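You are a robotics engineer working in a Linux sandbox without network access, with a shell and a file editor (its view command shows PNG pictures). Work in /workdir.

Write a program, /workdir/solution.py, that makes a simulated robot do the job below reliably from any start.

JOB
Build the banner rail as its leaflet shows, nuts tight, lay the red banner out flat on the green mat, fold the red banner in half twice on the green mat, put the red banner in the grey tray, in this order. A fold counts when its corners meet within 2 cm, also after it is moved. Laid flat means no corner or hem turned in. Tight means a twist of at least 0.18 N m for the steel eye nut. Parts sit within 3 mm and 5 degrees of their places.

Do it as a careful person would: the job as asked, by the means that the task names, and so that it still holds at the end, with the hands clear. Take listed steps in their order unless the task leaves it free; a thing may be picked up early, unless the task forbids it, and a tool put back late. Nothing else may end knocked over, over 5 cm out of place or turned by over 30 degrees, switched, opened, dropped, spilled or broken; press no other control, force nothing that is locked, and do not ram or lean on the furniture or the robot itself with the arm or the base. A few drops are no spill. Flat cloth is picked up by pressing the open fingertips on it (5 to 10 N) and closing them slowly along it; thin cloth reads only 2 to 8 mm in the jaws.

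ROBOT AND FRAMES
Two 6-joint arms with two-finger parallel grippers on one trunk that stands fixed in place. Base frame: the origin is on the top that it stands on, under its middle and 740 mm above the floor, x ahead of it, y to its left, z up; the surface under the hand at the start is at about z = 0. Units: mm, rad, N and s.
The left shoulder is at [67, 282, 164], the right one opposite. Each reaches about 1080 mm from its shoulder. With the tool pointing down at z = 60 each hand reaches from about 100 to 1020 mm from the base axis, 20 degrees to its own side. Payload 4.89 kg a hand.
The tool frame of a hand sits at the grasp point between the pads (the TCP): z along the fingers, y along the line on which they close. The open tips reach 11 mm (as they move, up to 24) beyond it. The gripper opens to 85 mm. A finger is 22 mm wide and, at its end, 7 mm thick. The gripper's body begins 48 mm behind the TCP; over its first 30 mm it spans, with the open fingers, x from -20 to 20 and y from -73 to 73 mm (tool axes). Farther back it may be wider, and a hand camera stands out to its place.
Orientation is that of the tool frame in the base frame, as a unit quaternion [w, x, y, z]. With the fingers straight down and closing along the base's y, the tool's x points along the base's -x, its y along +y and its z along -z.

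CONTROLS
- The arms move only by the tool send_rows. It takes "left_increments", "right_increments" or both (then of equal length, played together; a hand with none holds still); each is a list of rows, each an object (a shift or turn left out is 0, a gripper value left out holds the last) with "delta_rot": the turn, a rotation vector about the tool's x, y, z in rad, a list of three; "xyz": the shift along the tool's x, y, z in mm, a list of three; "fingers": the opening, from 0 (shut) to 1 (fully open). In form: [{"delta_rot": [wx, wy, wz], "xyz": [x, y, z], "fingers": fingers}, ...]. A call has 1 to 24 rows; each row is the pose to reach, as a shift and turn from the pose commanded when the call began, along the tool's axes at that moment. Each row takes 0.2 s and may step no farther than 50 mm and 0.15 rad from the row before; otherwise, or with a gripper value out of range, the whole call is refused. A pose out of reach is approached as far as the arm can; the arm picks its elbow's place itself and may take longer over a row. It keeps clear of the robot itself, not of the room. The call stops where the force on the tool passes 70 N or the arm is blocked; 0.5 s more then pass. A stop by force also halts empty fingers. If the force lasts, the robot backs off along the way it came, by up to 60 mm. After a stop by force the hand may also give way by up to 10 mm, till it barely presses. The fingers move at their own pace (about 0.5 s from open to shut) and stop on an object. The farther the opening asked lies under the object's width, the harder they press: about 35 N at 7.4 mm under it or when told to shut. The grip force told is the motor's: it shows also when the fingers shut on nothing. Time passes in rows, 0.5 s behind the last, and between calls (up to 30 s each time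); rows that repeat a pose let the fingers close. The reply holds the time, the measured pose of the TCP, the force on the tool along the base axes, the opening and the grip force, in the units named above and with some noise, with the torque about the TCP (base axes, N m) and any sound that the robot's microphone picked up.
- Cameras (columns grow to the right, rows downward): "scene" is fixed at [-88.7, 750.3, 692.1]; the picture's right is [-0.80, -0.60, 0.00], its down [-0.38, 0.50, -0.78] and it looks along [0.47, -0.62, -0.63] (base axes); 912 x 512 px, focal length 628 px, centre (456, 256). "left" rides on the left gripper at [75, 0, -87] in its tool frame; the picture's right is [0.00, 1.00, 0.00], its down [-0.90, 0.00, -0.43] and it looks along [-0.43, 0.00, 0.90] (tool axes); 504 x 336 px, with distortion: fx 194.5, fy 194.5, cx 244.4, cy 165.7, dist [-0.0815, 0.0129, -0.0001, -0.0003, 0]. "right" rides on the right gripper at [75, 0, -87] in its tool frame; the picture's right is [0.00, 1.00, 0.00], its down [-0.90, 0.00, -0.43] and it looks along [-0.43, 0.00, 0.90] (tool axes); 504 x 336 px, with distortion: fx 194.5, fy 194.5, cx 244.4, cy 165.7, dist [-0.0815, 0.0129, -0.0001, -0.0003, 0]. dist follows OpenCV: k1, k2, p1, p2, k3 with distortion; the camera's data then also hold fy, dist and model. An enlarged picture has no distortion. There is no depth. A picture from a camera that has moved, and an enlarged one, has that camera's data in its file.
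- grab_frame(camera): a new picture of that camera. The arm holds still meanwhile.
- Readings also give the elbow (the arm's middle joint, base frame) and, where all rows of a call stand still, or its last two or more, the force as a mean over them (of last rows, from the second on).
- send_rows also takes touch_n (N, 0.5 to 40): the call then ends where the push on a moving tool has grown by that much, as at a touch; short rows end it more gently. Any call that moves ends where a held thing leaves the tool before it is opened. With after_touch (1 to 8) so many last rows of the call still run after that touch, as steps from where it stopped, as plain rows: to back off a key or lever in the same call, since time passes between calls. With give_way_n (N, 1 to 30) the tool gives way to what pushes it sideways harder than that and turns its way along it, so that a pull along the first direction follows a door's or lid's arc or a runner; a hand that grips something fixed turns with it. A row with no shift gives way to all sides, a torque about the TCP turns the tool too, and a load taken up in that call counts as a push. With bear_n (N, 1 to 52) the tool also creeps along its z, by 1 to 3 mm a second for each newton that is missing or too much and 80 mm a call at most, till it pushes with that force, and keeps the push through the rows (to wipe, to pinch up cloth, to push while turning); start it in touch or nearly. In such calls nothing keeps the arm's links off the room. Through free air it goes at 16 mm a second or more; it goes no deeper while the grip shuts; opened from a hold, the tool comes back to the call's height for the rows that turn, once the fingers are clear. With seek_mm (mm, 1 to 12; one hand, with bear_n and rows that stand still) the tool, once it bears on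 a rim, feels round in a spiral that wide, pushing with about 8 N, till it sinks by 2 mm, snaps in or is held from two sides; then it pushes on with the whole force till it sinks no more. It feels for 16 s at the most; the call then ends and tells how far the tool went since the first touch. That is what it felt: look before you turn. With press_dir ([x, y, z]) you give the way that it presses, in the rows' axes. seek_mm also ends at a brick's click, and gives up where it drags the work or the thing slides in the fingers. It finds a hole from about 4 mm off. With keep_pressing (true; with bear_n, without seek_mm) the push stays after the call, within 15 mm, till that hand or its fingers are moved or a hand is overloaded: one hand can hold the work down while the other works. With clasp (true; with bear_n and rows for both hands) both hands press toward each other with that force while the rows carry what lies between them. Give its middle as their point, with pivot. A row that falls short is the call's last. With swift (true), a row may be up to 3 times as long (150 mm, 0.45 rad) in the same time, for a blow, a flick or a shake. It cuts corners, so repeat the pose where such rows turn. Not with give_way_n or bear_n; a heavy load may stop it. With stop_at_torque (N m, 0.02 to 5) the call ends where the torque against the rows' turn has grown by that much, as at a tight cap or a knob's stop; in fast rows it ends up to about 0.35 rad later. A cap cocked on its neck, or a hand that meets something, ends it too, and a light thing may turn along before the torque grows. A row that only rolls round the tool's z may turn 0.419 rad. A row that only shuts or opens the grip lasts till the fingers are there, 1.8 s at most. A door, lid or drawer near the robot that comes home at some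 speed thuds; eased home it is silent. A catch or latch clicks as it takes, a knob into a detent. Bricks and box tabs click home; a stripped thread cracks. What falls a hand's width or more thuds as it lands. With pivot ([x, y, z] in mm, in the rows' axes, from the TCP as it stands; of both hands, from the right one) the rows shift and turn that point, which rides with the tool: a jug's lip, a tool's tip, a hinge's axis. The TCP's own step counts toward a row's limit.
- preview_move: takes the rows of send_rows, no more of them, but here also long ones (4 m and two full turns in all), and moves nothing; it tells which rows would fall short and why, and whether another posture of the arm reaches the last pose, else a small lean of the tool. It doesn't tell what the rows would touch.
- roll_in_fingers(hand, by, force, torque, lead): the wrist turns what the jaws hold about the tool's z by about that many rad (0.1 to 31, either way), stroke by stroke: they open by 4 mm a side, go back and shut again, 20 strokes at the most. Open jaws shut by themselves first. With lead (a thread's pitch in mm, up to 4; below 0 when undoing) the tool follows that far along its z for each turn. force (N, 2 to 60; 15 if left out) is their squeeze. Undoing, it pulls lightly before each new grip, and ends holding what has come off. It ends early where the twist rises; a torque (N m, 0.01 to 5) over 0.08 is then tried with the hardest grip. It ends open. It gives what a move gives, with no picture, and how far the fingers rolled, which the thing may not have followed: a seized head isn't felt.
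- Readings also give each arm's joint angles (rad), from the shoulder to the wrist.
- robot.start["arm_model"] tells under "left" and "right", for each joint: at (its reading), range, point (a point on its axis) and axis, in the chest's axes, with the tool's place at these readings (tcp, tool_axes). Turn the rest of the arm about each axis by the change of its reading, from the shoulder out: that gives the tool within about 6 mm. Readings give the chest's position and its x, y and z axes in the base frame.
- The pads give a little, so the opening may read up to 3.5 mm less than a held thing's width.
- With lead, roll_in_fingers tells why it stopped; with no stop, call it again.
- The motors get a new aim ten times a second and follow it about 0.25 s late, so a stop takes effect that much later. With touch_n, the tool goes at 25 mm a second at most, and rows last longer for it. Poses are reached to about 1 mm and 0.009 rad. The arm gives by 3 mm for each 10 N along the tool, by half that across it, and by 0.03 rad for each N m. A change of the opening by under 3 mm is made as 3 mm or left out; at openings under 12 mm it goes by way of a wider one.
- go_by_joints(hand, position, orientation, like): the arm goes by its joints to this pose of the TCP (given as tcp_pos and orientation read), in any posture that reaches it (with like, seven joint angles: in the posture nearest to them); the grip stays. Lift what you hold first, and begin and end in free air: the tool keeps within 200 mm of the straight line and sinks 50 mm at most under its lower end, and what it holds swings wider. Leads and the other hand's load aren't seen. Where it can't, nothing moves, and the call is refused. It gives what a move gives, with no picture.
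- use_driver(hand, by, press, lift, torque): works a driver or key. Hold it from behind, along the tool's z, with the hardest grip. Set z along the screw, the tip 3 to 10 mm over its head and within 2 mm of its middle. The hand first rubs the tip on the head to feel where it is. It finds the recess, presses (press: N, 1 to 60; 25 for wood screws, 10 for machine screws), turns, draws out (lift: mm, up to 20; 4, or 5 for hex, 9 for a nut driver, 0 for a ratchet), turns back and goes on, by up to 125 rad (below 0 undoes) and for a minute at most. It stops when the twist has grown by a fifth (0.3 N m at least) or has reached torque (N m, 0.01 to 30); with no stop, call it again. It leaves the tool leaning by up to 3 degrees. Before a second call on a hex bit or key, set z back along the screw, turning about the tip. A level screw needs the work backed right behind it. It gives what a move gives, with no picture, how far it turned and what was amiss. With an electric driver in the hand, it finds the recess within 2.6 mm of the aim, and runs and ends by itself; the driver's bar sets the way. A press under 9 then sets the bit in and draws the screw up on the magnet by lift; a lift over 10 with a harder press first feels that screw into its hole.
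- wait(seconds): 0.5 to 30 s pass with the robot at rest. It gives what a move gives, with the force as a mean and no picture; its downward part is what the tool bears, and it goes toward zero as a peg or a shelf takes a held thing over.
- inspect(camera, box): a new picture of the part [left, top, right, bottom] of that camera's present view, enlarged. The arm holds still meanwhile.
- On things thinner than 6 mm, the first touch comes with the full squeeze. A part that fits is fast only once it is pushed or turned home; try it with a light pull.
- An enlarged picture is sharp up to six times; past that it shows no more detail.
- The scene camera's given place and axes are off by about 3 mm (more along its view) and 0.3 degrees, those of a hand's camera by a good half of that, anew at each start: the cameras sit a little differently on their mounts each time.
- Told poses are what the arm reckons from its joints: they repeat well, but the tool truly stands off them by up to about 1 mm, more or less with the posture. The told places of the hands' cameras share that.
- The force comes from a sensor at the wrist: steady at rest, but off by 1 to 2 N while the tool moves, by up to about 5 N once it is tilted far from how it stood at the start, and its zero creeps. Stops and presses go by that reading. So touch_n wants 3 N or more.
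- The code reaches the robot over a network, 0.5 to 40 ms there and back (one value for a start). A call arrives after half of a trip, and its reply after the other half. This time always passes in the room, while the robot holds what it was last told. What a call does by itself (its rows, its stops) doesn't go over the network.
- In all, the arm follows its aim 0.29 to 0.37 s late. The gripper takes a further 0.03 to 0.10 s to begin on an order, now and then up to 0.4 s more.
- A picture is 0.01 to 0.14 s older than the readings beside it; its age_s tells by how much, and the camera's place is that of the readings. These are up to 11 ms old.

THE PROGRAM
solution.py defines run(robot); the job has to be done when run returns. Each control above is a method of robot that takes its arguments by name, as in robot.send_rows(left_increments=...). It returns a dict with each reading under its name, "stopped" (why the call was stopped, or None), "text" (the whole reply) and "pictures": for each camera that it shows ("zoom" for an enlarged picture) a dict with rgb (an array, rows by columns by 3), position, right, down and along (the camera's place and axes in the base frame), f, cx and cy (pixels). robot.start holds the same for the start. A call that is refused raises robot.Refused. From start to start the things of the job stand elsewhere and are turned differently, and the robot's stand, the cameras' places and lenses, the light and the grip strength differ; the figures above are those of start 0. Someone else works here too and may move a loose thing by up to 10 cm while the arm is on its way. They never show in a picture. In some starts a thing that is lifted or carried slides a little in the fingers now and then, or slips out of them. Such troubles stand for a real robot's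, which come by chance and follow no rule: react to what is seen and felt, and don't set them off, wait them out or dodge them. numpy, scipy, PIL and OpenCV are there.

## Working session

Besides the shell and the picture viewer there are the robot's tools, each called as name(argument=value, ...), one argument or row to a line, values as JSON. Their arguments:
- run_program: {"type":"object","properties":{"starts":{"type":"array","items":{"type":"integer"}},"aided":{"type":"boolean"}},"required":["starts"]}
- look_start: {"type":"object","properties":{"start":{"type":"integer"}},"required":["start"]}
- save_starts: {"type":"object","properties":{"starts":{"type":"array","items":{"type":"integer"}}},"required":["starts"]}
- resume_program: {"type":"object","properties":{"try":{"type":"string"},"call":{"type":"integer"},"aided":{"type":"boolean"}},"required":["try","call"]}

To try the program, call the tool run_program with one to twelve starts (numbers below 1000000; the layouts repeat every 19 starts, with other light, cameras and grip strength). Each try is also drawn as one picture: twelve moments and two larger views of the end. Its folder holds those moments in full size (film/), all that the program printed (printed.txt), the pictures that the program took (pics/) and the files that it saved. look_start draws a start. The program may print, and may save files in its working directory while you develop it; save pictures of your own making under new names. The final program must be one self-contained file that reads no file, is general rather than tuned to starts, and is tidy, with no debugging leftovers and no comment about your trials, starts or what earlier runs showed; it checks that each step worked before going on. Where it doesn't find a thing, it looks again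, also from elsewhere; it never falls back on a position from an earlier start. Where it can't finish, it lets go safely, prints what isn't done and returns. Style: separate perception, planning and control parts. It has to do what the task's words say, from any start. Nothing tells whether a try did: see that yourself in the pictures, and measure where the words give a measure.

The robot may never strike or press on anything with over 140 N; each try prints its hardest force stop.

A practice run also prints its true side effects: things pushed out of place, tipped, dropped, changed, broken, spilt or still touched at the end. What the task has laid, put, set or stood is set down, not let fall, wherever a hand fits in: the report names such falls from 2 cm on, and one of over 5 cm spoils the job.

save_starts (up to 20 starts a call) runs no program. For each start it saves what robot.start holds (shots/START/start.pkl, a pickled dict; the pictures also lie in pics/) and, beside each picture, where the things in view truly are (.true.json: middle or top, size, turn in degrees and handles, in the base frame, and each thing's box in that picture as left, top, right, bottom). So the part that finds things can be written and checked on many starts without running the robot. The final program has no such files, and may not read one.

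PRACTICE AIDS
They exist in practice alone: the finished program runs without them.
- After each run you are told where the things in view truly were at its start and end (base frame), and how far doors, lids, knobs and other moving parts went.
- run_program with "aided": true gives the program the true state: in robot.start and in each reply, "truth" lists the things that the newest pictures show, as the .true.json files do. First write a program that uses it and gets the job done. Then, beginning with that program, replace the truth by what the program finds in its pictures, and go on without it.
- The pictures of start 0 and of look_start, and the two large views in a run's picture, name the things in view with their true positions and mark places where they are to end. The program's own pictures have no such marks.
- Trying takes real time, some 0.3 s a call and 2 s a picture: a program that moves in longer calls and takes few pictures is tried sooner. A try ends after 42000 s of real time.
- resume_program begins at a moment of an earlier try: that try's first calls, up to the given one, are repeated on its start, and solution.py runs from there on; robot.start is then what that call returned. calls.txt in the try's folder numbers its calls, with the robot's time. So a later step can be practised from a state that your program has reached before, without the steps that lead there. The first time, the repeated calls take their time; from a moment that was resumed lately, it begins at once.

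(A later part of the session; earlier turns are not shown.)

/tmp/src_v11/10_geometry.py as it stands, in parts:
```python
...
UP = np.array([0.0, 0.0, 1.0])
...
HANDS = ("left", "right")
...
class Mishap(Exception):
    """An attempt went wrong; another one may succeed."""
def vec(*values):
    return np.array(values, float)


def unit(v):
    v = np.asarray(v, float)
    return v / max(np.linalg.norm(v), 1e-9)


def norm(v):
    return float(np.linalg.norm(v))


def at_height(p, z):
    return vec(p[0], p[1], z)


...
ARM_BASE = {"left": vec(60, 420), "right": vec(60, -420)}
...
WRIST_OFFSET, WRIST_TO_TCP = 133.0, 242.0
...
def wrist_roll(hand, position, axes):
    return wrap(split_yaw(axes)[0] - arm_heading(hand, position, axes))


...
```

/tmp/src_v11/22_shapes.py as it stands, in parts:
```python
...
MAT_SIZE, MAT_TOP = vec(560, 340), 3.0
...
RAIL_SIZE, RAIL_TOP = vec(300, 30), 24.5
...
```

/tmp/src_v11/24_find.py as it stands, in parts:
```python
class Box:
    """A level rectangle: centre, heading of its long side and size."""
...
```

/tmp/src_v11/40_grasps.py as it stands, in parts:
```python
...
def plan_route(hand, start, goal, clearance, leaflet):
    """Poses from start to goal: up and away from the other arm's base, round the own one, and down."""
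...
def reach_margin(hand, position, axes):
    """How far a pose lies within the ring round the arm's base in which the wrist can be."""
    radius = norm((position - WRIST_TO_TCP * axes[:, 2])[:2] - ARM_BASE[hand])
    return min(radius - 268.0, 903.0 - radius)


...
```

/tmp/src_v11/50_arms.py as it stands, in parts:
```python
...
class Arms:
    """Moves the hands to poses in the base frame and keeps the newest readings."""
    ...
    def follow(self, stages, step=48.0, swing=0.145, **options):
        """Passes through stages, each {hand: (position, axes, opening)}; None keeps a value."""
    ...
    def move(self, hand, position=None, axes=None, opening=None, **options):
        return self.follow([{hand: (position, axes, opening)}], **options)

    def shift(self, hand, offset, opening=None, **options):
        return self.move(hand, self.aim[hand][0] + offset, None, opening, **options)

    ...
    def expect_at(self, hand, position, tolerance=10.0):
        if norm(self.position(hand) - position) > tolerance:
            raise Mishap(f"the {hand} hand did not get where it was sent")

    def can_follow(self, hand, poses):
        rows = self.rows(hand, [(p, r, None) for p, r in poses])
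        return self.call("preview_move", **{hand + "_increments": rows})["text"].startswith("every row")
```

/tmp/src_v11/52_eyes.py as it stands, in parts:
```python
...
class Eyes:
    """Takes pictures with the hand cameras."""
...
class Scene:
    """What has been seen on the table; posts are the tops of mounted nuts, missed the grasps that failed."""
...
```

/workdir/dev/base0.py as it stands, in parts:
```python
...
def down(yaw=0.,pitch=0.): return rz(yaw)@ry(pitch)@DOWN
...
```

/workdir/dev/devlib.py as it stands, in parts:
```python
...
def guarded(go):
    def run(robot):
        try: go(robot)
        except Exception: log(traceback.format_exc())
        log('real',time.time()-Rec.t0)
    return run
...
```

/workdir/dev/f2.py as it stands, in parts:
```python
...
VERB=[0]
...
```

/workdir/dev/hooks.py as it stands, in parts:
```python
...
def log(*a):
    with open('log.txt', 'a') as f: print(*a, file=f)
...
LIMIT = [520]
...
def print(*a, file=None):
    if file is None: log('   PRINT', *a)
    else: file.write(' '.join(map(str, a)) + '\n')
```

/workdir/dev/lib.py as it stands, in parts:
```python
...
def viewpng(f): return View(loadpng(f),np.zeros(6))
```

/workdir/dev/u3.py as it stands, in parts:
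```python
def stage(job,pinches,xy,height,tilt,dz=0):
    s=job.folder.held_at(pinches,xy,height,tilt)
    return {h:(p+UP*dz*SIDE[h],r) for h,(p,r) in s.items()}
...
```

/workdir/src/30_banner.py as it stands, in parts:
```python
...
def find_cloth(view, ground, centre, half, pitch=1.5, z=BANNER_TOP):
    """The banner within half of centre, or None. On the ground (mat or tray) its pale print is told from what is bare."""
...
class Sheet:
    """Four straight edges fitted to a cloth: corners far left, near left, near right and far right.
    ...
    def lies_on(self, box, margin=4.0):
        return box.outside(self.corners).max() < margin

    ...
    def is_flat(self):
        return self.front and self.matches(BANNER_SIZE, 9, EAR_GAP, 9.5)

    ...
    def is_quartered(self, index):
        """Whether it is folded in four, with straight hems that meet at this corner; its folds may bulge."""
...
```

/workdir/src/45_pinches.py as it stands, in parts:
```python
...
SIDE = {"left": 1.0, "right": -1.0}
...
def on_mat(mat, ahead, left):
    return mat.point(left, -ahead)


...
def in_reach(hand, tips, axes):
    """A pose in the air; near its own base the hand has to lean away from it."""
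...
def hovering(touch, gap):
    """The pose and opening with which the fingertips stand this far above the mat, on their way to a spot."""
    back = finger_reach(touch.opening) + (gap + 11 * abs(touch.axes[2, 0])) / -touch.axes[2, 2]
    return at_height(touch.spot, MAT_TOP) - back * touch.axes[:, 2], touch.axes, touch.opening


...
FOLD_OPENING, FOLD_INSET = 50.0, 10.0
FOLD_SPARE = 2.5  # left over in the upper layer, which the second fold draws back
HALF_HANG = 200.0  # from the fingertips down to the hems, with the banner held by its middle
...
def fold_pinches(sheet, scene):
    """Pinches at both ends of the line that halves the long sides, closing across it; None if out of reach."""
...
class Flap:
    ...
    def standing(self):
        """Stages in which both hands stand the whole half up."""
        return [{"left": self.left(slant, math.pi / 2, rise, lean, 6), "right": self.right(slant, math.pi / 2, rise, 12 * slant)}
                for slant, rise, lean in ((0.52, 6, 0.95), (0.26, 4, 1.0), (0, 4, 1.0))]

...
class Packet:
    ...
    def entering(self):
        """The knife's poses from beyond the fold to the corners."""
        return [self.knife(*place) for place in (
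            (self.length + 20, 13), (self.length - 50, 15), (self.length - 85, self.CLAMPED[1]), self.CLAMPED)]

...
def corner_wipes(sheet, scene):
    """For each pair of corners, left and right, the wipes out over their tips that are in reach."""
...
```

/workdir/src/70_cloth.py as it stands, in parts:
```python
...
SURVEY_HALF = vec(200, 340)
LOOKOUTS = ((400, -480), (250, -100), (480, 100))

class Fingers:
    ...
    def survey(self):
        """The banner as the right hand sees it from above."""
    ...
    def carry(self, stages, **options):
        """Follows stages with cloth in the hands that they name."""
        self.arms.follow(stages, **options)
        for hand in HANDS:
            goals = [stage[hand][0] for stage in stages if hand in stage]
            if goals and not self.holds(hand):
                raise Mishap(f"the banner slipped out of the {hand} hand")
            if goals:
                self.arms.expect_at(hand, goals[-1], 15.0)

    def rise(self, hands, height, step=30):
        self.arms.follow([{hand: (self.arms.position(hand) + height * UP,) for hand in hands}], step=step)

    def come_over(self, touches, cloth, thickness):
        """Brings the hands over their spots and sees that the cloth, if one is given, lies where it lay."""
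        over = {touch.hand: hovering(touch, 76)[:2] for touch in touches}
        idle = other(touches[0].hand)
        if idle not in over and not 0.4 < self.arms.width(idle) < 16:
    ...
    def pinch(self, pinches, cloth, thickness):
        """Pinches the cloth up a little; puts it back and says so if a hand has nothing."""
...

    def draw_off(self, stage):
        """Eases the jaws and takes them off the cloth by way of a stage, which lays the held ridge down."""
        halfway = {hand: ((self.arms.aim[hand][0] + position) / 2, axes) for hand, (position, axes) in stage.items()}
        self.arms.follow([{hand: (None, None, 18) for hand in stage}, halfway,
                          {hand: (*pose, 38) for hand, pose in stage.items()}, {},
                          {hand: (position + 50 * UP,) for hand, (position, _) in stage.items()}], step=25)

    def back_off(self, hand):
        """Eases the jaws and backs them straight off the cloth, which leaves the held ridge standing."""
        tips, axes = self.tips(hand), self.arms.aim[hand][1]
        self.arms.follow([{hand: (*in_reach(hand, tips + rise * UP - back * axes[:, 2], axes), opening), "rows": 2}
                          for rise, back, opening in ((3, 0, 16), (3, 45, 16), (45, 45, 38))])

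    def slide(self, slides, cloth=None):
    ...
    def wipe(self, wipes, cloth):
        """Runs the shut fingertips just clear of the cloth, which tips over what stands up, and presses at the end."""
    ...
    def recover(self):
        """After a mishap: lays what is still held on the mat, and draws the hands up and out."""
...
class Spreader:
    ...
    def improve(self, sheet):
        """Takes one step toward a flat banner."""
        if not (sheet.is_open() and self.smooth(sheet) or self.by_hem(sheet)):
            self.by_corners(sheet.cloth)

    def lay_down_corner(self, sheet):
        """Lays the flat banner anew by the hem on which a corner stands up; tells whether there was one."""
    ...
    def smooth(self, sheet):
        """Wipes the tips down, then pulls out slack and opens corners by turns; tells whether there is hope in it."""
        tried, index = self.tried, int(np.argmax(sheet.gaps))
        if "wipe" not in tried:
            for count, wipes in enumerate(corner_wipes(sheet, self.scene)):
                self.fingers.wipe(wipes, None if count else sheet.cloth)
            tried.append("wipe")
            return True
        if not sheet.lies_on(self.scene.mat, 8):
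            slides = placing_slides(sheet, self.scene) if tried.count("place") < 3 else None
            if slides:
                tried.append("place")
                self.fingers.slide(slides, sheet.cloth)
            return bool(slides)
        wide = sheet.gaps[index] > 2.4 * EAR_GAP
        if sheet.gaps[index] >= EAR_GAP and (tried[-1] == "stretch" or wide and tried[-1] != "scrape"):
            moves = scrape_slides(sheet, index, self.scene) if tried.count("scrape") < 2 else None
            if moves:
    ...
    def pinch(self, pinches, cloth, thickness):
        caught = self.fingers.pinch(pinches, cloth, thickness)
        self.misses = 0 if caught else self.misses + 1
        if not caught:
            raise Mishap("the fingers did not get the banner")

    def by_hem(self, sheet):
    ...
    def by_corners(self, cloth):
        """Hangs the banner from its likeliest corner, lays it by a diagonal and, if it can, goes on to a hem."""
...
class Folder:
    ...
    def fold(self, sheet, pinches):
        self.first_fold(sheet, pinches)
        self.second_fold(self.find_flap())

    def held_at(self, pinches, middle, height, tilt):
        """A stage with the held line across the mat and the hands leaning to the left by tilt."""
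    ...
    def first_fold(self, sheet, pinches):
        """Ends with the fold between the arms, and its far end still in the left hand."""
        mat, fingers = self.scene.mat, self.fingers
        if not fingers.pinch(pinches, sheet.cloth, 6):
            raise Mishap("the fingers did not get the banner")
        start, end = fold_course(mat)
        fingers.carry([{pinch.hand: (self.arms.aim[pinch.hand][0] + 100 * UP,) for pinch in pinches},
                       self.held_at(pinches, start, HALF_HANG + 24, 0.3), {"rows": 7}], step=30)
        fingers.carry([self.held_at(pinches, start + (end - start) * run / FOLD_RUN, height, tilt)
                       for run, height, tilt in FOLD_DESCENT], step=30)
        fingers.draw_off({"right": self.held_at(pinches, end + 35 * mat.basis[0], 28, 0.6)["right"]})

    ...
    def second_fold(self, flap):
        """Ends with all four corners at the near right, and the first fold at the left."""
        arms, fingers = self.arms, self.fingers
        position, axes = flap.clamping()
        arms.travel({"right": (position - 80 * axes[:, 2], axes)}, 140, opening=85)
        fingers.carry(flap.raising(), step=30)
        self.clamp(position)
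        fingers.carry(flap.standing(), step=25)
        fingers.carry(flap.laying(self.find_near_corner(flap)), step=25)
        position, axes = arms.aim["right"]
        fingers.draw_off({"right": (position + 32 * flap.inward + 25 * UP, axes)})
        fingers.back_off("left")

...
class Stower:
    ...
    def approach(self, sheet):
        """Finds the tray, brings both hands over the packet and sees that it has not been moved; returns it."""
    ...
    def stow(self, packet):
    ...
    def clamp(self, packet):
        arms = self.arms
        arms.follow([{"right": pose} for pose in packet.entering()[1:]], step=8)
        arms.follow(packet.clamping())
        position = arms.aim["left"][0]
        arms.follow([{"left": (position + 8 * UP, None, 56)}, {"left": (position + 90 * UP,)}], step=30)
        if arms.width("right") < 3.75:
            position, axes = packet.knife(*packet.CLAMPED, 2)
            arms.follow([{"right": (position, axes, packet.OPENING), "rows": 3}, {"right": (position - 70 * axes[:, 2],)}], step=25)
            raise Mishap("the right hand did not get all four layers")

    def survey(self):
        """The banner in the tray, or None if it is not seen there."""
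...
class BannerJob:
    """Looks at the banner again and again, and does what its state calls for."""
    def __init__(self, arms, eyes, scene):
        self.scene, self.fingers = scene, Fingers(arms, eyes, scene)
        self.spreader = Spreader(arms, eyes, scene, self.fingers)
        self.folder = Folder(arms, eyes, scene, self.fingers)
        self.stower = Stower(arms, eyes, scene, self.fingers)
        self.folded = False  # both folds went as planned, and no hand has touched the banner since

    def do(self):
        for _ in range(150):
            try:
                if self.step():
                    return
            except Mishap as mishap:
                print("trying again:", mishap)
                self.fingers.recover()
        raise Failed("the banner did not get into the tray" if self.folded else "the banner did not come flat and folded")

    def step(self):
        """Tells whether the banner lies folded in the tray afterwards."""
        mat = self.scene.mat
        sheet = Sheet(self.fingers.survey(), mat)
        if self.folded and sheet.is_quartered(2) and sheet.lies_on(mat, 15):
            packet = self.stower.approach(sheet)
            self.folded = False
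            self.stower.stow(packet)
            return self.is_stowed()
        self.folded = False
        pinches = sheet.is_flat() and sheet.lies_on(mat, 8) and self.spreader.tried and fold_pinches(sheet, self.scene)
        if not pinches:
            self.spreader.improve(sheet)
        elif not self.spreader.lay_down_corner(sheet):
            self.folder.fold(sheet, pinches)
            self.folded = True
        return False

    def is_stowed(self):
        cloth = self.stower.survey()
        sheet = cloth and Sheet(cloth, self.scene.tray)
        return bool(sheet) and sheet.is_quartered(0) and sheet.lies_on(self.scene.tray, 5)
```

View /workdir/view/a.png

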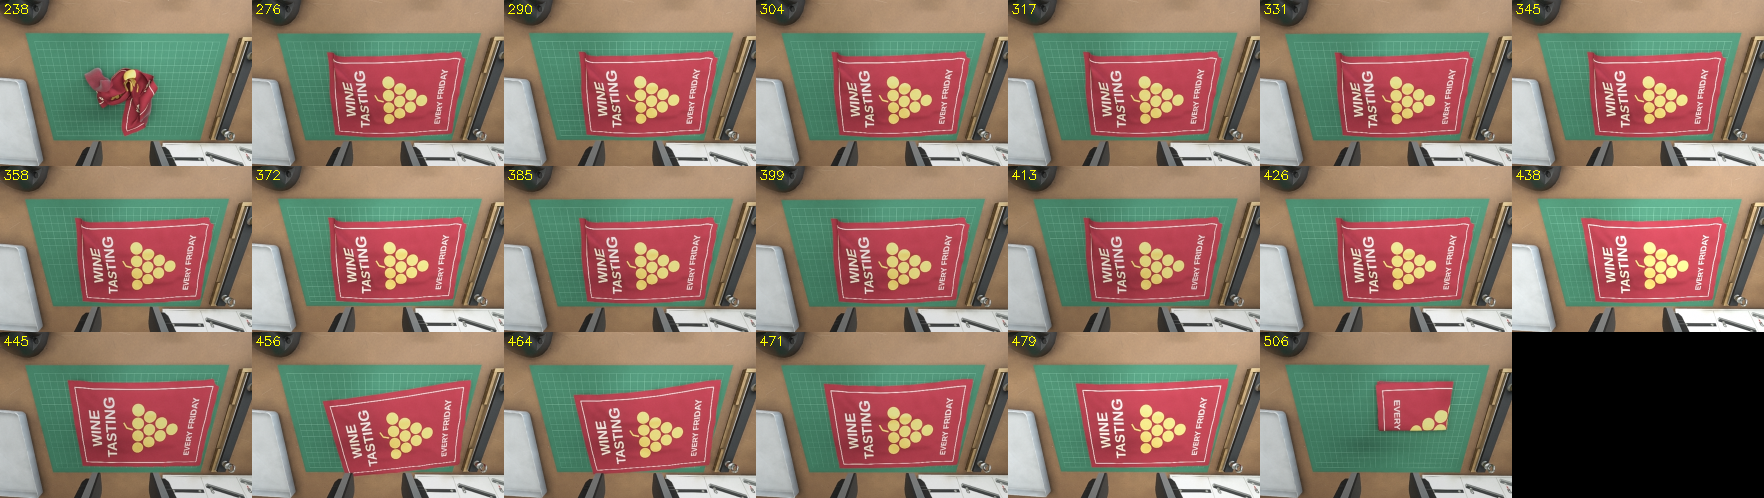

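```bash
cd /workdir && for r in 077_start362 077_start361 077_start355 074_start345; do echo == $r; grep -A22 "= FLAT" runs/$r/log.txt | grep -E "C v|sheet|pic|carry" | cut -c1-175 | head -13 | tail -9; done; cat dev/pk.py; python dev/pk.py 3 1.1 $(ls runs/077_start362/*find_flap.pkl | head -1) $(ls runs/077_start361/*find_flap.pkl | head -1) runs/077_start355/*find_flap.pkl $(ls runs/074_start345/*find_flap.pkl | head -1) runs/077_start357/*find_flap.pkl
```

```text
== 077_start362
   C v (533,142,5) (257,139,6) (255,-249,4) (529,-247,4) open 0.91 top 48.0
63 102.6 carry<first_fold  l(522.8,-282.4,247.4) F(-0.6,-0.3,0.8) T0.04 j0.74 w2.0 r(263.7,-282.7,247.8) F(0.5,1.0,-0.7) T-0.01 j0.35 w2.4 
   C v (544,-281,39) (270,-293,24) (239,-316,29) (513,-301,17) open 0.1 top 239.0
64 106.3 carry<first_fold  l(522.1,33.5,33.0) F(-0.5,-1.2,5.2) T0.09 j0.20 w2.4 r(263.5,33.5,32.9) F(0.6,1.0,-1.1) T-0.03 j1.14 w2.4 
   C v (544,-164,4) (267,-179,4) (235,-177,4) (511,-195,4) open 0.53 top 26.0
   C v (544,-164,4) (267,-179,4) (235,-178,4) (511,-195,4) open 0.54 top 21.0
   C v (544,-164,4) (267,-179,4) (235,-178,4) (511,-195,4) open 0.54 top 21.0
67   pic 018_find_flap
   = sheet sides (226.7,275.1,225.2,315.2) gaps (9.7,0.7,3.9,34.9) dents (25.3,6.8,1.7,5.8) skew 3 (534.5,29.8) (259.6,40.2) (232.2,-183.3) (547.2,-196.5)
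== 077_start361
   C v (534,143,4) (260,139,4) (261,-254,4) (538,-241,4) open 0.9 top 47.0
76 125.8 carry<first_fold  l(522.1,-282.2,246.3) F(-0.4,0.4,-1.3) T0.05 j0.73 w1.2 r(260.4,-282.2,247.2) F(0.3,0.2,-0.8) T-0.01 j0.37 w2.4 
   C v (513,-297,6) (241,-304,25) (230,-307,27) (505,-302,6) open 0.09 top 240.0
77 129.4 carry<first_fold  l(522.1,34.1,31.6) F(-0.8,0.8,-1.7) T0.09 j0.19 w1.2 r(260.1,34.1,31.8) F(0.7,-0.2,-0.7) T-0.05 j1.15 w2.4 
   C v (516,-194,4) (239,-178,4) (230,-178,6) (508,-196,5) open 0.51 top 25.0
   C v (516,-194,4) (239,-178,4) (230,-179,6) (508,-196,5) open 0.52 top 13.0
   C v (516,-194,4) (239,-178,4) (230,-179,6) (508,-196,5) open 0.52 top 13.0
80   pic 020_find_flap
   = sheet sides (218.1,267.7,220.4,289.0) gaps (1.1,2.8,1.9,3.3) dents (3.7,3.4,1.3,3.5) skew 0 (520.1,17.1) (253.0,35.8) (228.1,-183.2) (516.6,-201.0)
== 077_start355
   C v (204,-298,4) (478,-297,4) (489,79,7) (211,91,4) open 0.89 top 47.0
121 197.8 carry<first_fold  l(468.8,-282.6,246.5) F(-1.1,0.6,-0.3) T0.04 j0.78 w2.3 r(212.0,-280.5,247.8) F(-0.1,0.3,-1.1) T-0.05 j0.51 w2.3 
   C v (205,-299,31) (468,-299,28) (483,-274,30) (209,-303,24) open 0.1 top 240.0
122 201.5 carry<first_fold  l(468.5,33.1,30.8) F(-1.2,0.5,0.3) T0.02 j0.22 w2.3 r(209.1,33.0,32.4) F(0.0,-0.6,-1.8) T-0.08 j1.22 w2.0 
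   C v (204,-180,4) (477,-182,4) (490,-171,4) (212,-181,4) open 0.52 top 25.0
   C v (204,-180,4) (478,-181,4) (491,-170,4) (212,-181,4) open 0.52 top 20.0
   C v (204,-180,4) (478,-181,4) (491,-170,4) (212,-181,4) open 0.52 top 20.0
125   pic 028_find_flap
   = sheet sides (218.1,276.8,216.7,284.6) gaps (15.1,1.4,3.6,10.3) dents (4.1,4.4,1.9,1.7) skew 1 (481.0,34.6) (204.1,33.0) (201.9,-183.7) (486.5,-183.4)
== 074_start345
   C v (490,82,4) (213,92,4) (204,-299,10) (477,-302,4) open 0.89 top 47.0
102 165.0 carry<first_fold  l(423.2,-257.5,245.6) F(-0.1,-0.0,-0.5) T0.02 j0.81 w2.3 r(162.0,-255.2,246.5) F(0.0,0.3,-1.3) T0.00 j0.75 w2.3 
   C v (443,-266,40) (167,-268,22) (147,-291,31) (420,-285,28) open 0.08 top 239.0
103 168.7 carry<first_fold  l(473.1,58.6,31.6) F(-0.1,-0.3,-0.4) T0.01 j0.17 w2.3 r(210.8,58.7,32.4) F(0.1,1.1,-1.3) T0.00 j1.22 w2.3 
   C v (494,-137,4) (216,-156,4) (194,-152,8) (469,-164,4) open 0.53 top 27.0
   C v (494,-137,4) (216,-156,4) (194,-152,8) (469,-164,4) open 0.53 top 27.0
   C v (494,-137,4) (216,-156,4) (194,-152,8) (469,-164,4) open 0.53 top 27.0
106   pic 026_find_flap
   = sheet sides (227.9,279.1,225.6,303.2) gaps (10.2,0.8,2.0,24.7) dents (4.8,3.8,2.9,6.3) skew 9 (483.2,63.5) (204.2,69.2) (192.2,-156.1) (495.3,-164.1)
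import sys,cv2,numpy as np,glob,os,pickle
def sheet(files,cols=3,scale=1.0,out='/workdir/view/a.png'):
    ims=[]
    for f in files:
        if f.endswith('.pkl'):
            d=pickle.load(open(f,'rb')); im=(cv2.imdecode(d['pic']['png'],1) if 'png' in d['pic'] else d['pic']['rgb'])[:,:,::-1].copy()
        else: im=cv2.imread(f)
        im=cv2.resize(im,(int(504*scale),int(504*scale*im.shape[0]/im.shape[1])),interpolation=cv2.INTER_AREA if scale<=1 else cv2.INTER_CUBIC)
        tag=[p for p in f.split('/') if 'start' in p]
        cv2.putText(im,(tag[0].split('start')[1] if tag else '')+' '+os.path.basename(f)[:-4],(4,14),0,0.45,(0,255,255),1)
        ims.append(im)
    H=max(i.shape[0] for i in ims)
    ims=[np.pad(i,((0,H-i.shape[0]),(0,0),(0,0))) for i in ims]
    while len(ims)%cols: ims.append(ims[0]*0)
    cv2.imwrite(out,np.vstack([np.hstack(ims[i:i+cols]) for i in range(0,len(ims),cols)]))
if __name__=='__main__':
    sheet(sys.argv[3:],int(sys.argv[1]),float(sys.argv[2]))
```

View /workdir/view/a.png

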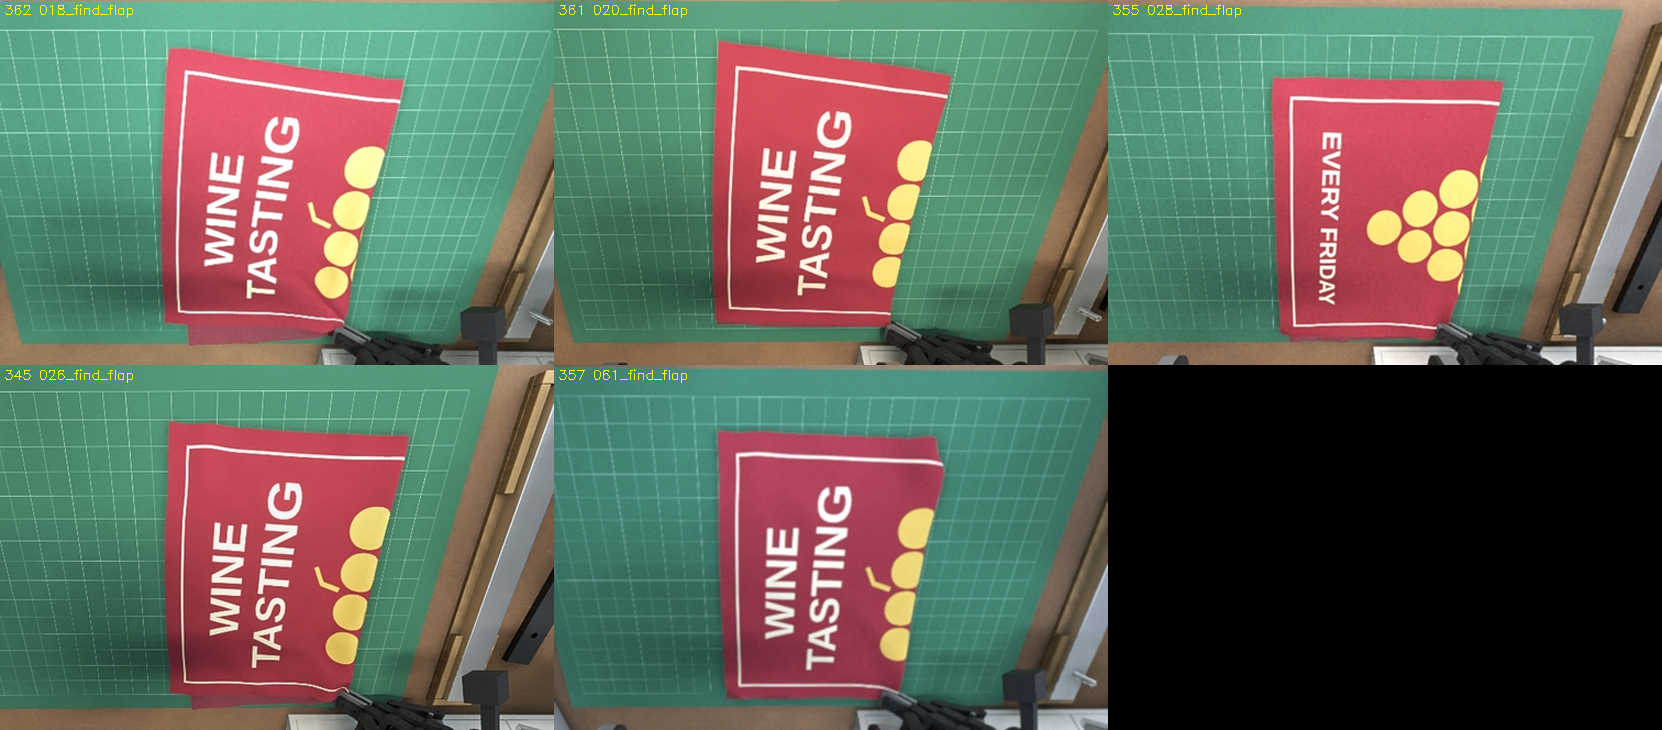

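```bash
cd /workdir && python - <<'E'
def sub(path, old, new):
    s=open(path).read(); assert s.count(old)==1,(path,old,s.count(old)); open(path,'w').write(s.replace(old,new))
C='src/70_cloth.py'
sub(C,'''    def draw_off(self, stage):
        """Eases the jaws and takes them off the cloth by way of a stage, which lays the held ridge down."""
        halfway = {hand: ((self.arms.aim[hand][0] + position) / 2, axes) for hand, (position, axes) in stage.items()}
        self.arms.follow([{hand: (None, None, 18) for hand in stage}, halfway,
                          {hand: (*pose, 38) for hand, pose in stage.items()}, {},
                          {hand: (position + 50 * UP,) for hand, (position, _) in stage.items()}], step=25)

    def back_off(self, hand):
        """Eases the jaws and backs them straight off the cloth, which leaves the held ridge standing."""
        tips, axes = self.tips(hand), self.arms.aim[hand][1]
        self.arms.follow([{hand: (*in_reach(hand, tips + rise * UP - back * axes[:, 2], axes), opening), "rows": 2}
                          for rise, back, opening in ((3, 0, 16), (3, 45, 16), (45, 45, 38))])
''','''    def draw_off(self, hand, position, axes):
        """Eases the jaws and takes them off the cloth by way of a pose, which lays the held ridge down."""
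        halfway = (self.arms.aim[hand][0] + position) / 2
        self.arms.follow([{hand: pose} for pose in (
            (None, None, 18), (halfway, axes), (position, axes, 38), (), (position + 50 * UP,))], step=25)

    def back_off(self, hand, lift=3.0):
        """Lifts the jaws a little, so that they open clear of what lies beneath, and backs them straight off the cloth."""
        tips, axes = self.tips(hand), self.arms.aim[hand][1]
        self.arms.follow([{hand: (*in_reach(hand, tips + rise * UP - back * axes[:, 2], axes), opening), "rows": 2}
                          for rise, back, opening in ((lift, 0, None), (lift, 0, 16), (lift, 45, 16), (45, 45, 38))])
''')
sub(C,'''        fingers.draw_off({"right": self.held_at(pinches, end + 35 * mat.basis[0], 28, 0.6)["right"]})''',
'''        fingers.draw_off("right", *self.held_at(pinches, end + 35 * mat.basis[0], 28, 0.6)["right"])''')
sub(C,'''        position, axes = arms.aim["right"]
        fingers.draw_off({"right": (position + 32 * flap.inward + 25 * UP, axes)})
''','''        fingers.back_off("right", RELEASE_LIFT[0])
''')
sub(C,'''LOOKOUTS = (''','''RELEASE_LIFT = [6.0]
LOOKOUTS = (''')
sub(C,'''        for hand in HANDS:
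            tips = self.tips(hand)
            away = tips[:2] - ARM_BASE[hand]
            clear = at_height(ARM_BASE[hand] + unit(away) * max(norm(away), 270), max(tips[2], 110))
            arms.move(hand, *in_reach(hand, clear, arms.aim[hand][1]))
''','''        for hand in HANDS:
            self.withdraw(hand)

    def withdraw(self, hand):
        """Draws a hand up and out; where the robot itself is in the way, it first edges aside."""
        for _ in range(5):
            tips = self.tips(hand)
            away = tips[:2] - ARM_BASE[hand]
            clear = at_height(ARM_BASE[hand] + unit(away) * max(norm(away), 270), np.clip(tips[2] + 30, 110, 400))
            position, axes = in_reach(hand, clear, self.arms.aim[hand][1])
            self.arms.move(hand, position, axes)
            if norm(self.arms.position(hand) - position) < 10 or not self.arms.edge_aside(hand):
                return
''')
sub('src/50_arms.py','''    def can_follow(self, hand, poses):''','''    def edge_aside(self, hand):
        """Shifts a hand that is up against the robot itself, the first way that is free; tells whether one was."""
        position, axes = self.aim[hand]
        outward = at_height(unit((position - WRIST_TO_TCP * axes[:, 2])[:2] - ARM_BASE[hand]), 0)
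        for way in (outward, vec(1, 0, 0), vec(0, SIDE[hand], 0), -outward, vec(0, -SIDE[hand], 0)):
            if self.can_follow(hand, [(position + 25 * way, axes)]):
                self.shift(hand, 25 * way)
                return True
        return False

    def can_follow(self, hand, poses):''')
sub(C,'''            for count, wipes in enumerate(corner_wipes(sheet, self.scene)):
                self.fingers.wipe(wipes, None if count else sheet.cloth)
            tried.append("wipe")
''','''            tried.append("wipe")
            for count, wipes in enumerate(corner_wipes(sheet, self.scene)):
                self.fingers.wipe(wipes, None if count else sheet.cloth)
''')
sub(C,'''        caught = self.fingers.pinch(pinches, cloth, thickness)
        self.misses = 0 if caught else self.misses + 1
        if not caught:
            raise Mishap("the fingers did not get the banner")
''','''        self.misses += 1
        if not self.fingers.pinch(pinches, cloth, thickness):
            raise Mishap("the fingers did not get the banner")
        self.misses = 0
''')
sub(C,'''        arms.follow([{"right": pose} for pose in packet.entering()[1:]], step=8)
''','''        arms.follow([{"right": pose} for pose in packet.entering()[1:]], step=8)
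        arms.expect_at("right", packet.entering()[-1][0])
''')
sub(C,'''        self.folded = False  # both folds went as planned, and no hand has touched the banner since

    def do(self):
        for _ in range(150):
            try:
                if self.step():
                    return
            except Mishap as mishap:
                print("trying again:", mishap)
                self.fingers.recover()
''','''        self.folded = False  # both folds went as planned, and no hand has touched the banner since

    def do(self):
        mishaps = 0
        for _ in range(150):
            try:
                if self.step(afresh=mishaps > 2):
                    return
                mishaps = 0
            except Mishap as mishap:
                print("trying again:", mishap)
                mishaps += 1
                self.fingers.recover()
''')
s=open(C).read(); a=s.index('    def step(self):'); b=s.index('    def is_stowed')
s=s[:a]+'''    def step(self, afresh):
        """Takes the next step, or begins afresh; tells whether the banner lies folded in the tray afterwards."""
        mat = self.scene.mat
        sheet = Sheet(self.fingers.survey(), mat)
        if self.folded and not afresh and sheet.is_quartered(2) and sheet.lies_on(mat, 15):
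            packet = self.stower.approach(sheet)
            self.folded = False
            self.stower.stow(packet)
            return self.is_stowed()
        self.folded = False
        pinches = sheet.is_flat() and sheet.lies_on(mat, 8) and self.spreader.tried and fold_pinches(sheet, self.scene)
        if afresh:
            self.spreader.by_corners(sheet.cloth)
        elif not pinches:
            self.spreader.improve(sheet)
        elif not self.spreader.lay_down_corner(sheet):
            self.folder.fold(sheet, pinches)
            self.folded = True
        return False

'''+s[b:]
open(C,'w').write(s)
sub('src/45_pinches.py','FOLD_SPARE = 2.5','FOLD_SPARE = 3.5')
E
cat > dev/s4.py <<'E'
def go(robot):
    arms=Arms(robot); eyes=Eyes(arms); scene=Scene(); scene.mat=mat=Box(vec(322,-150),math.radians(90),MAT_SIZE)
    job=BannerJob(arms,eyes,scene); VERB[0]=1
    job.fingers.recover(); log('recovered'); sheet=Sheet(job.fingers.survey(),mat)
LIMIT[0]=5000
run=guarded(go)
E
dev/build.sh f2 ulib s4; python - <<'E'
exec(open('/workdir/dev/lib.py').read())
# the wipes of the looping start, with the joint ranges along the way
R='/workdir/runs/065_start1010'; mat=Box(vec(322,-150),math.pi/2,MAT_SIZE)
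v=viewpng(glob.glob(R+'/pics/276_zoom.png')[0]); s=Sheet(find_cloth(v,mat,mat.xy,SURVEY_HALF),mat)
sc=Scene(); sc.mat=mat; sc.rail=Box(on_mat(mat,0,335),0,RAIL_SIZE)
W=corner_wipes(s,sc)
for w in W:
    for x in w: print(x.hand,x.spot,x.shift,x.axes[:,2],'roll',wrist_roll(x.hand,*hovering(x,76)[:2]),'margin',reach_margin(x.hand,*hovering(x,76)[:2]))
for h in (0,1):
    a,b=W[0][h],W[1][h]
    for p,r in plan_route(a.hand,hovering(a._replace(spot=a.spot+a.shift),50)[:2],hovering(b,76)[:2],130,None): print(a.hand,p,'%.2f %.0f'%(wrist_roll(a.hand,p,r),reach_margin(a.hand,p,r)))
E
```

```text
right [ 434.27 -281.28] [ 34.91 -35.79] [ 0.  0. -1.] roll 2.328527099293085 margin 131.14592602373017
left [225.09  75.39] [-37.17  33.44] [-0.34  0.31 -0.89] roll 0.024554096280852367 margin 270.36537219026206
right [ 239.96 -270.79] [-35.67 -35.03] [-0.33 -0.32 -0.89] roll 0.38961903756902094 margin 130.46925256849886
right [ 469.18 -317.08   77.  ] 2.42 154
right [ 469.18 -317.08  130.  ] 2.42 154
right [ 466.69 -284.38  130.  ] 2.06 159
right [ 461.56 -251.48  130.  ] 1.70 171
right [ 453.74 -218.61  130.  ] 1.34 188
right [ 443.23 -185.96  130.  ] 1.00 209
right [ 429.99 -153.78  130.  ] 0.67 232
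right [ 414.06 -122.29  130.  ] 0.35 252
right [395.46 -91.7  130.  ] 0.05 267
right [374.23 -62.25 130.  ] -0.24 274
right [350.44 -34.17 130.  ] -0.52 273
right [324.18  -7.67 130.  ] -0.80 261
right [295.56  17.04 130.  ] -1.08 241
right [264.7   39.75 130.  ] -1.38 213
right [264.7   39.75 105.37] -1.38 213Traceback (most recent call last):
  File "<stdin>", line 10, in <module>
IndexError: list index out of range
```

resume_program(
  try="077_start365",
  call=99,
  aided=true,
)

```text
start 365: the program ran to its end; ended at 174 s after 11 calls; force stops 0; side effects: none; picture: runs/079_start365/film.png
truly, at the start (base frame, mm): black clamp strip middle [284.0, 264.0, 5.0], turned 1.0 degrees; white nylon spacer middle [188.0, 314.0, 5.0], turned 52.0 degrees; white nylon spacer middle [377.0, 425.0, 5.0], turned -130.0 degrees; steel eye nut middle [263.0, 392.0, 8.0], turned 166.0 degrees; steel eye nut middle [450.0, 377.0, 8.0], turned 155.0 degrees; red banner middle [323.0, -114.0, 22.0], its own corners [[215.0, -198.0, 4.0], [311.0, -188.0, 4.0], [486.0, -181.0, 4.0], [342.0, -17.0, 4.0]], 33% lying open; green mat top [322.0, -150.0, 3.0], turned -90.0 degrees; banner rail leaflet middle [600.0, 178.0, 133.0], turned -91.0 degrees; banner rail middle [322.0, 185.0, 29.0], turned 0.0 degrees
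truly, at the end (base frame, mm): black clamp strip middle [284.0, 264.0, 5.0], turned 1.0 degrees; white nylon spacer middle [188.0, 314.0, 5.0], turned 52.0 degrees; white nylon spacer middle [377.0, 425.0, 5.0], turned -130.0 degrees; steel eye nut middle [263.0, 392.0, 8.0], turned 166.0 degrees; steel eye nut middle [450.0, 377.0, 8.0], turned 155.0 degrees; red banner middle [235.0, -85.0, 8.0], its own corners [[144.0, -168.0, 8.0], [147.0, -168.0, 4.0], [140.0, -166.0, 5.0], [139.0, -156.0, 8.0]], 26% lying open; green mat top [322.0, -150.0, 3.0], turned -90.0 degrees; grey tray top [346.0, -604.0, 4.0], turned -77.0 degrees; banner rail middle [322.0, 185.0, 29.0], turned 0.0 degrees; banner rail leaflet middle [600.0, 178.0, 133.0], turned -91.0 degrees
```

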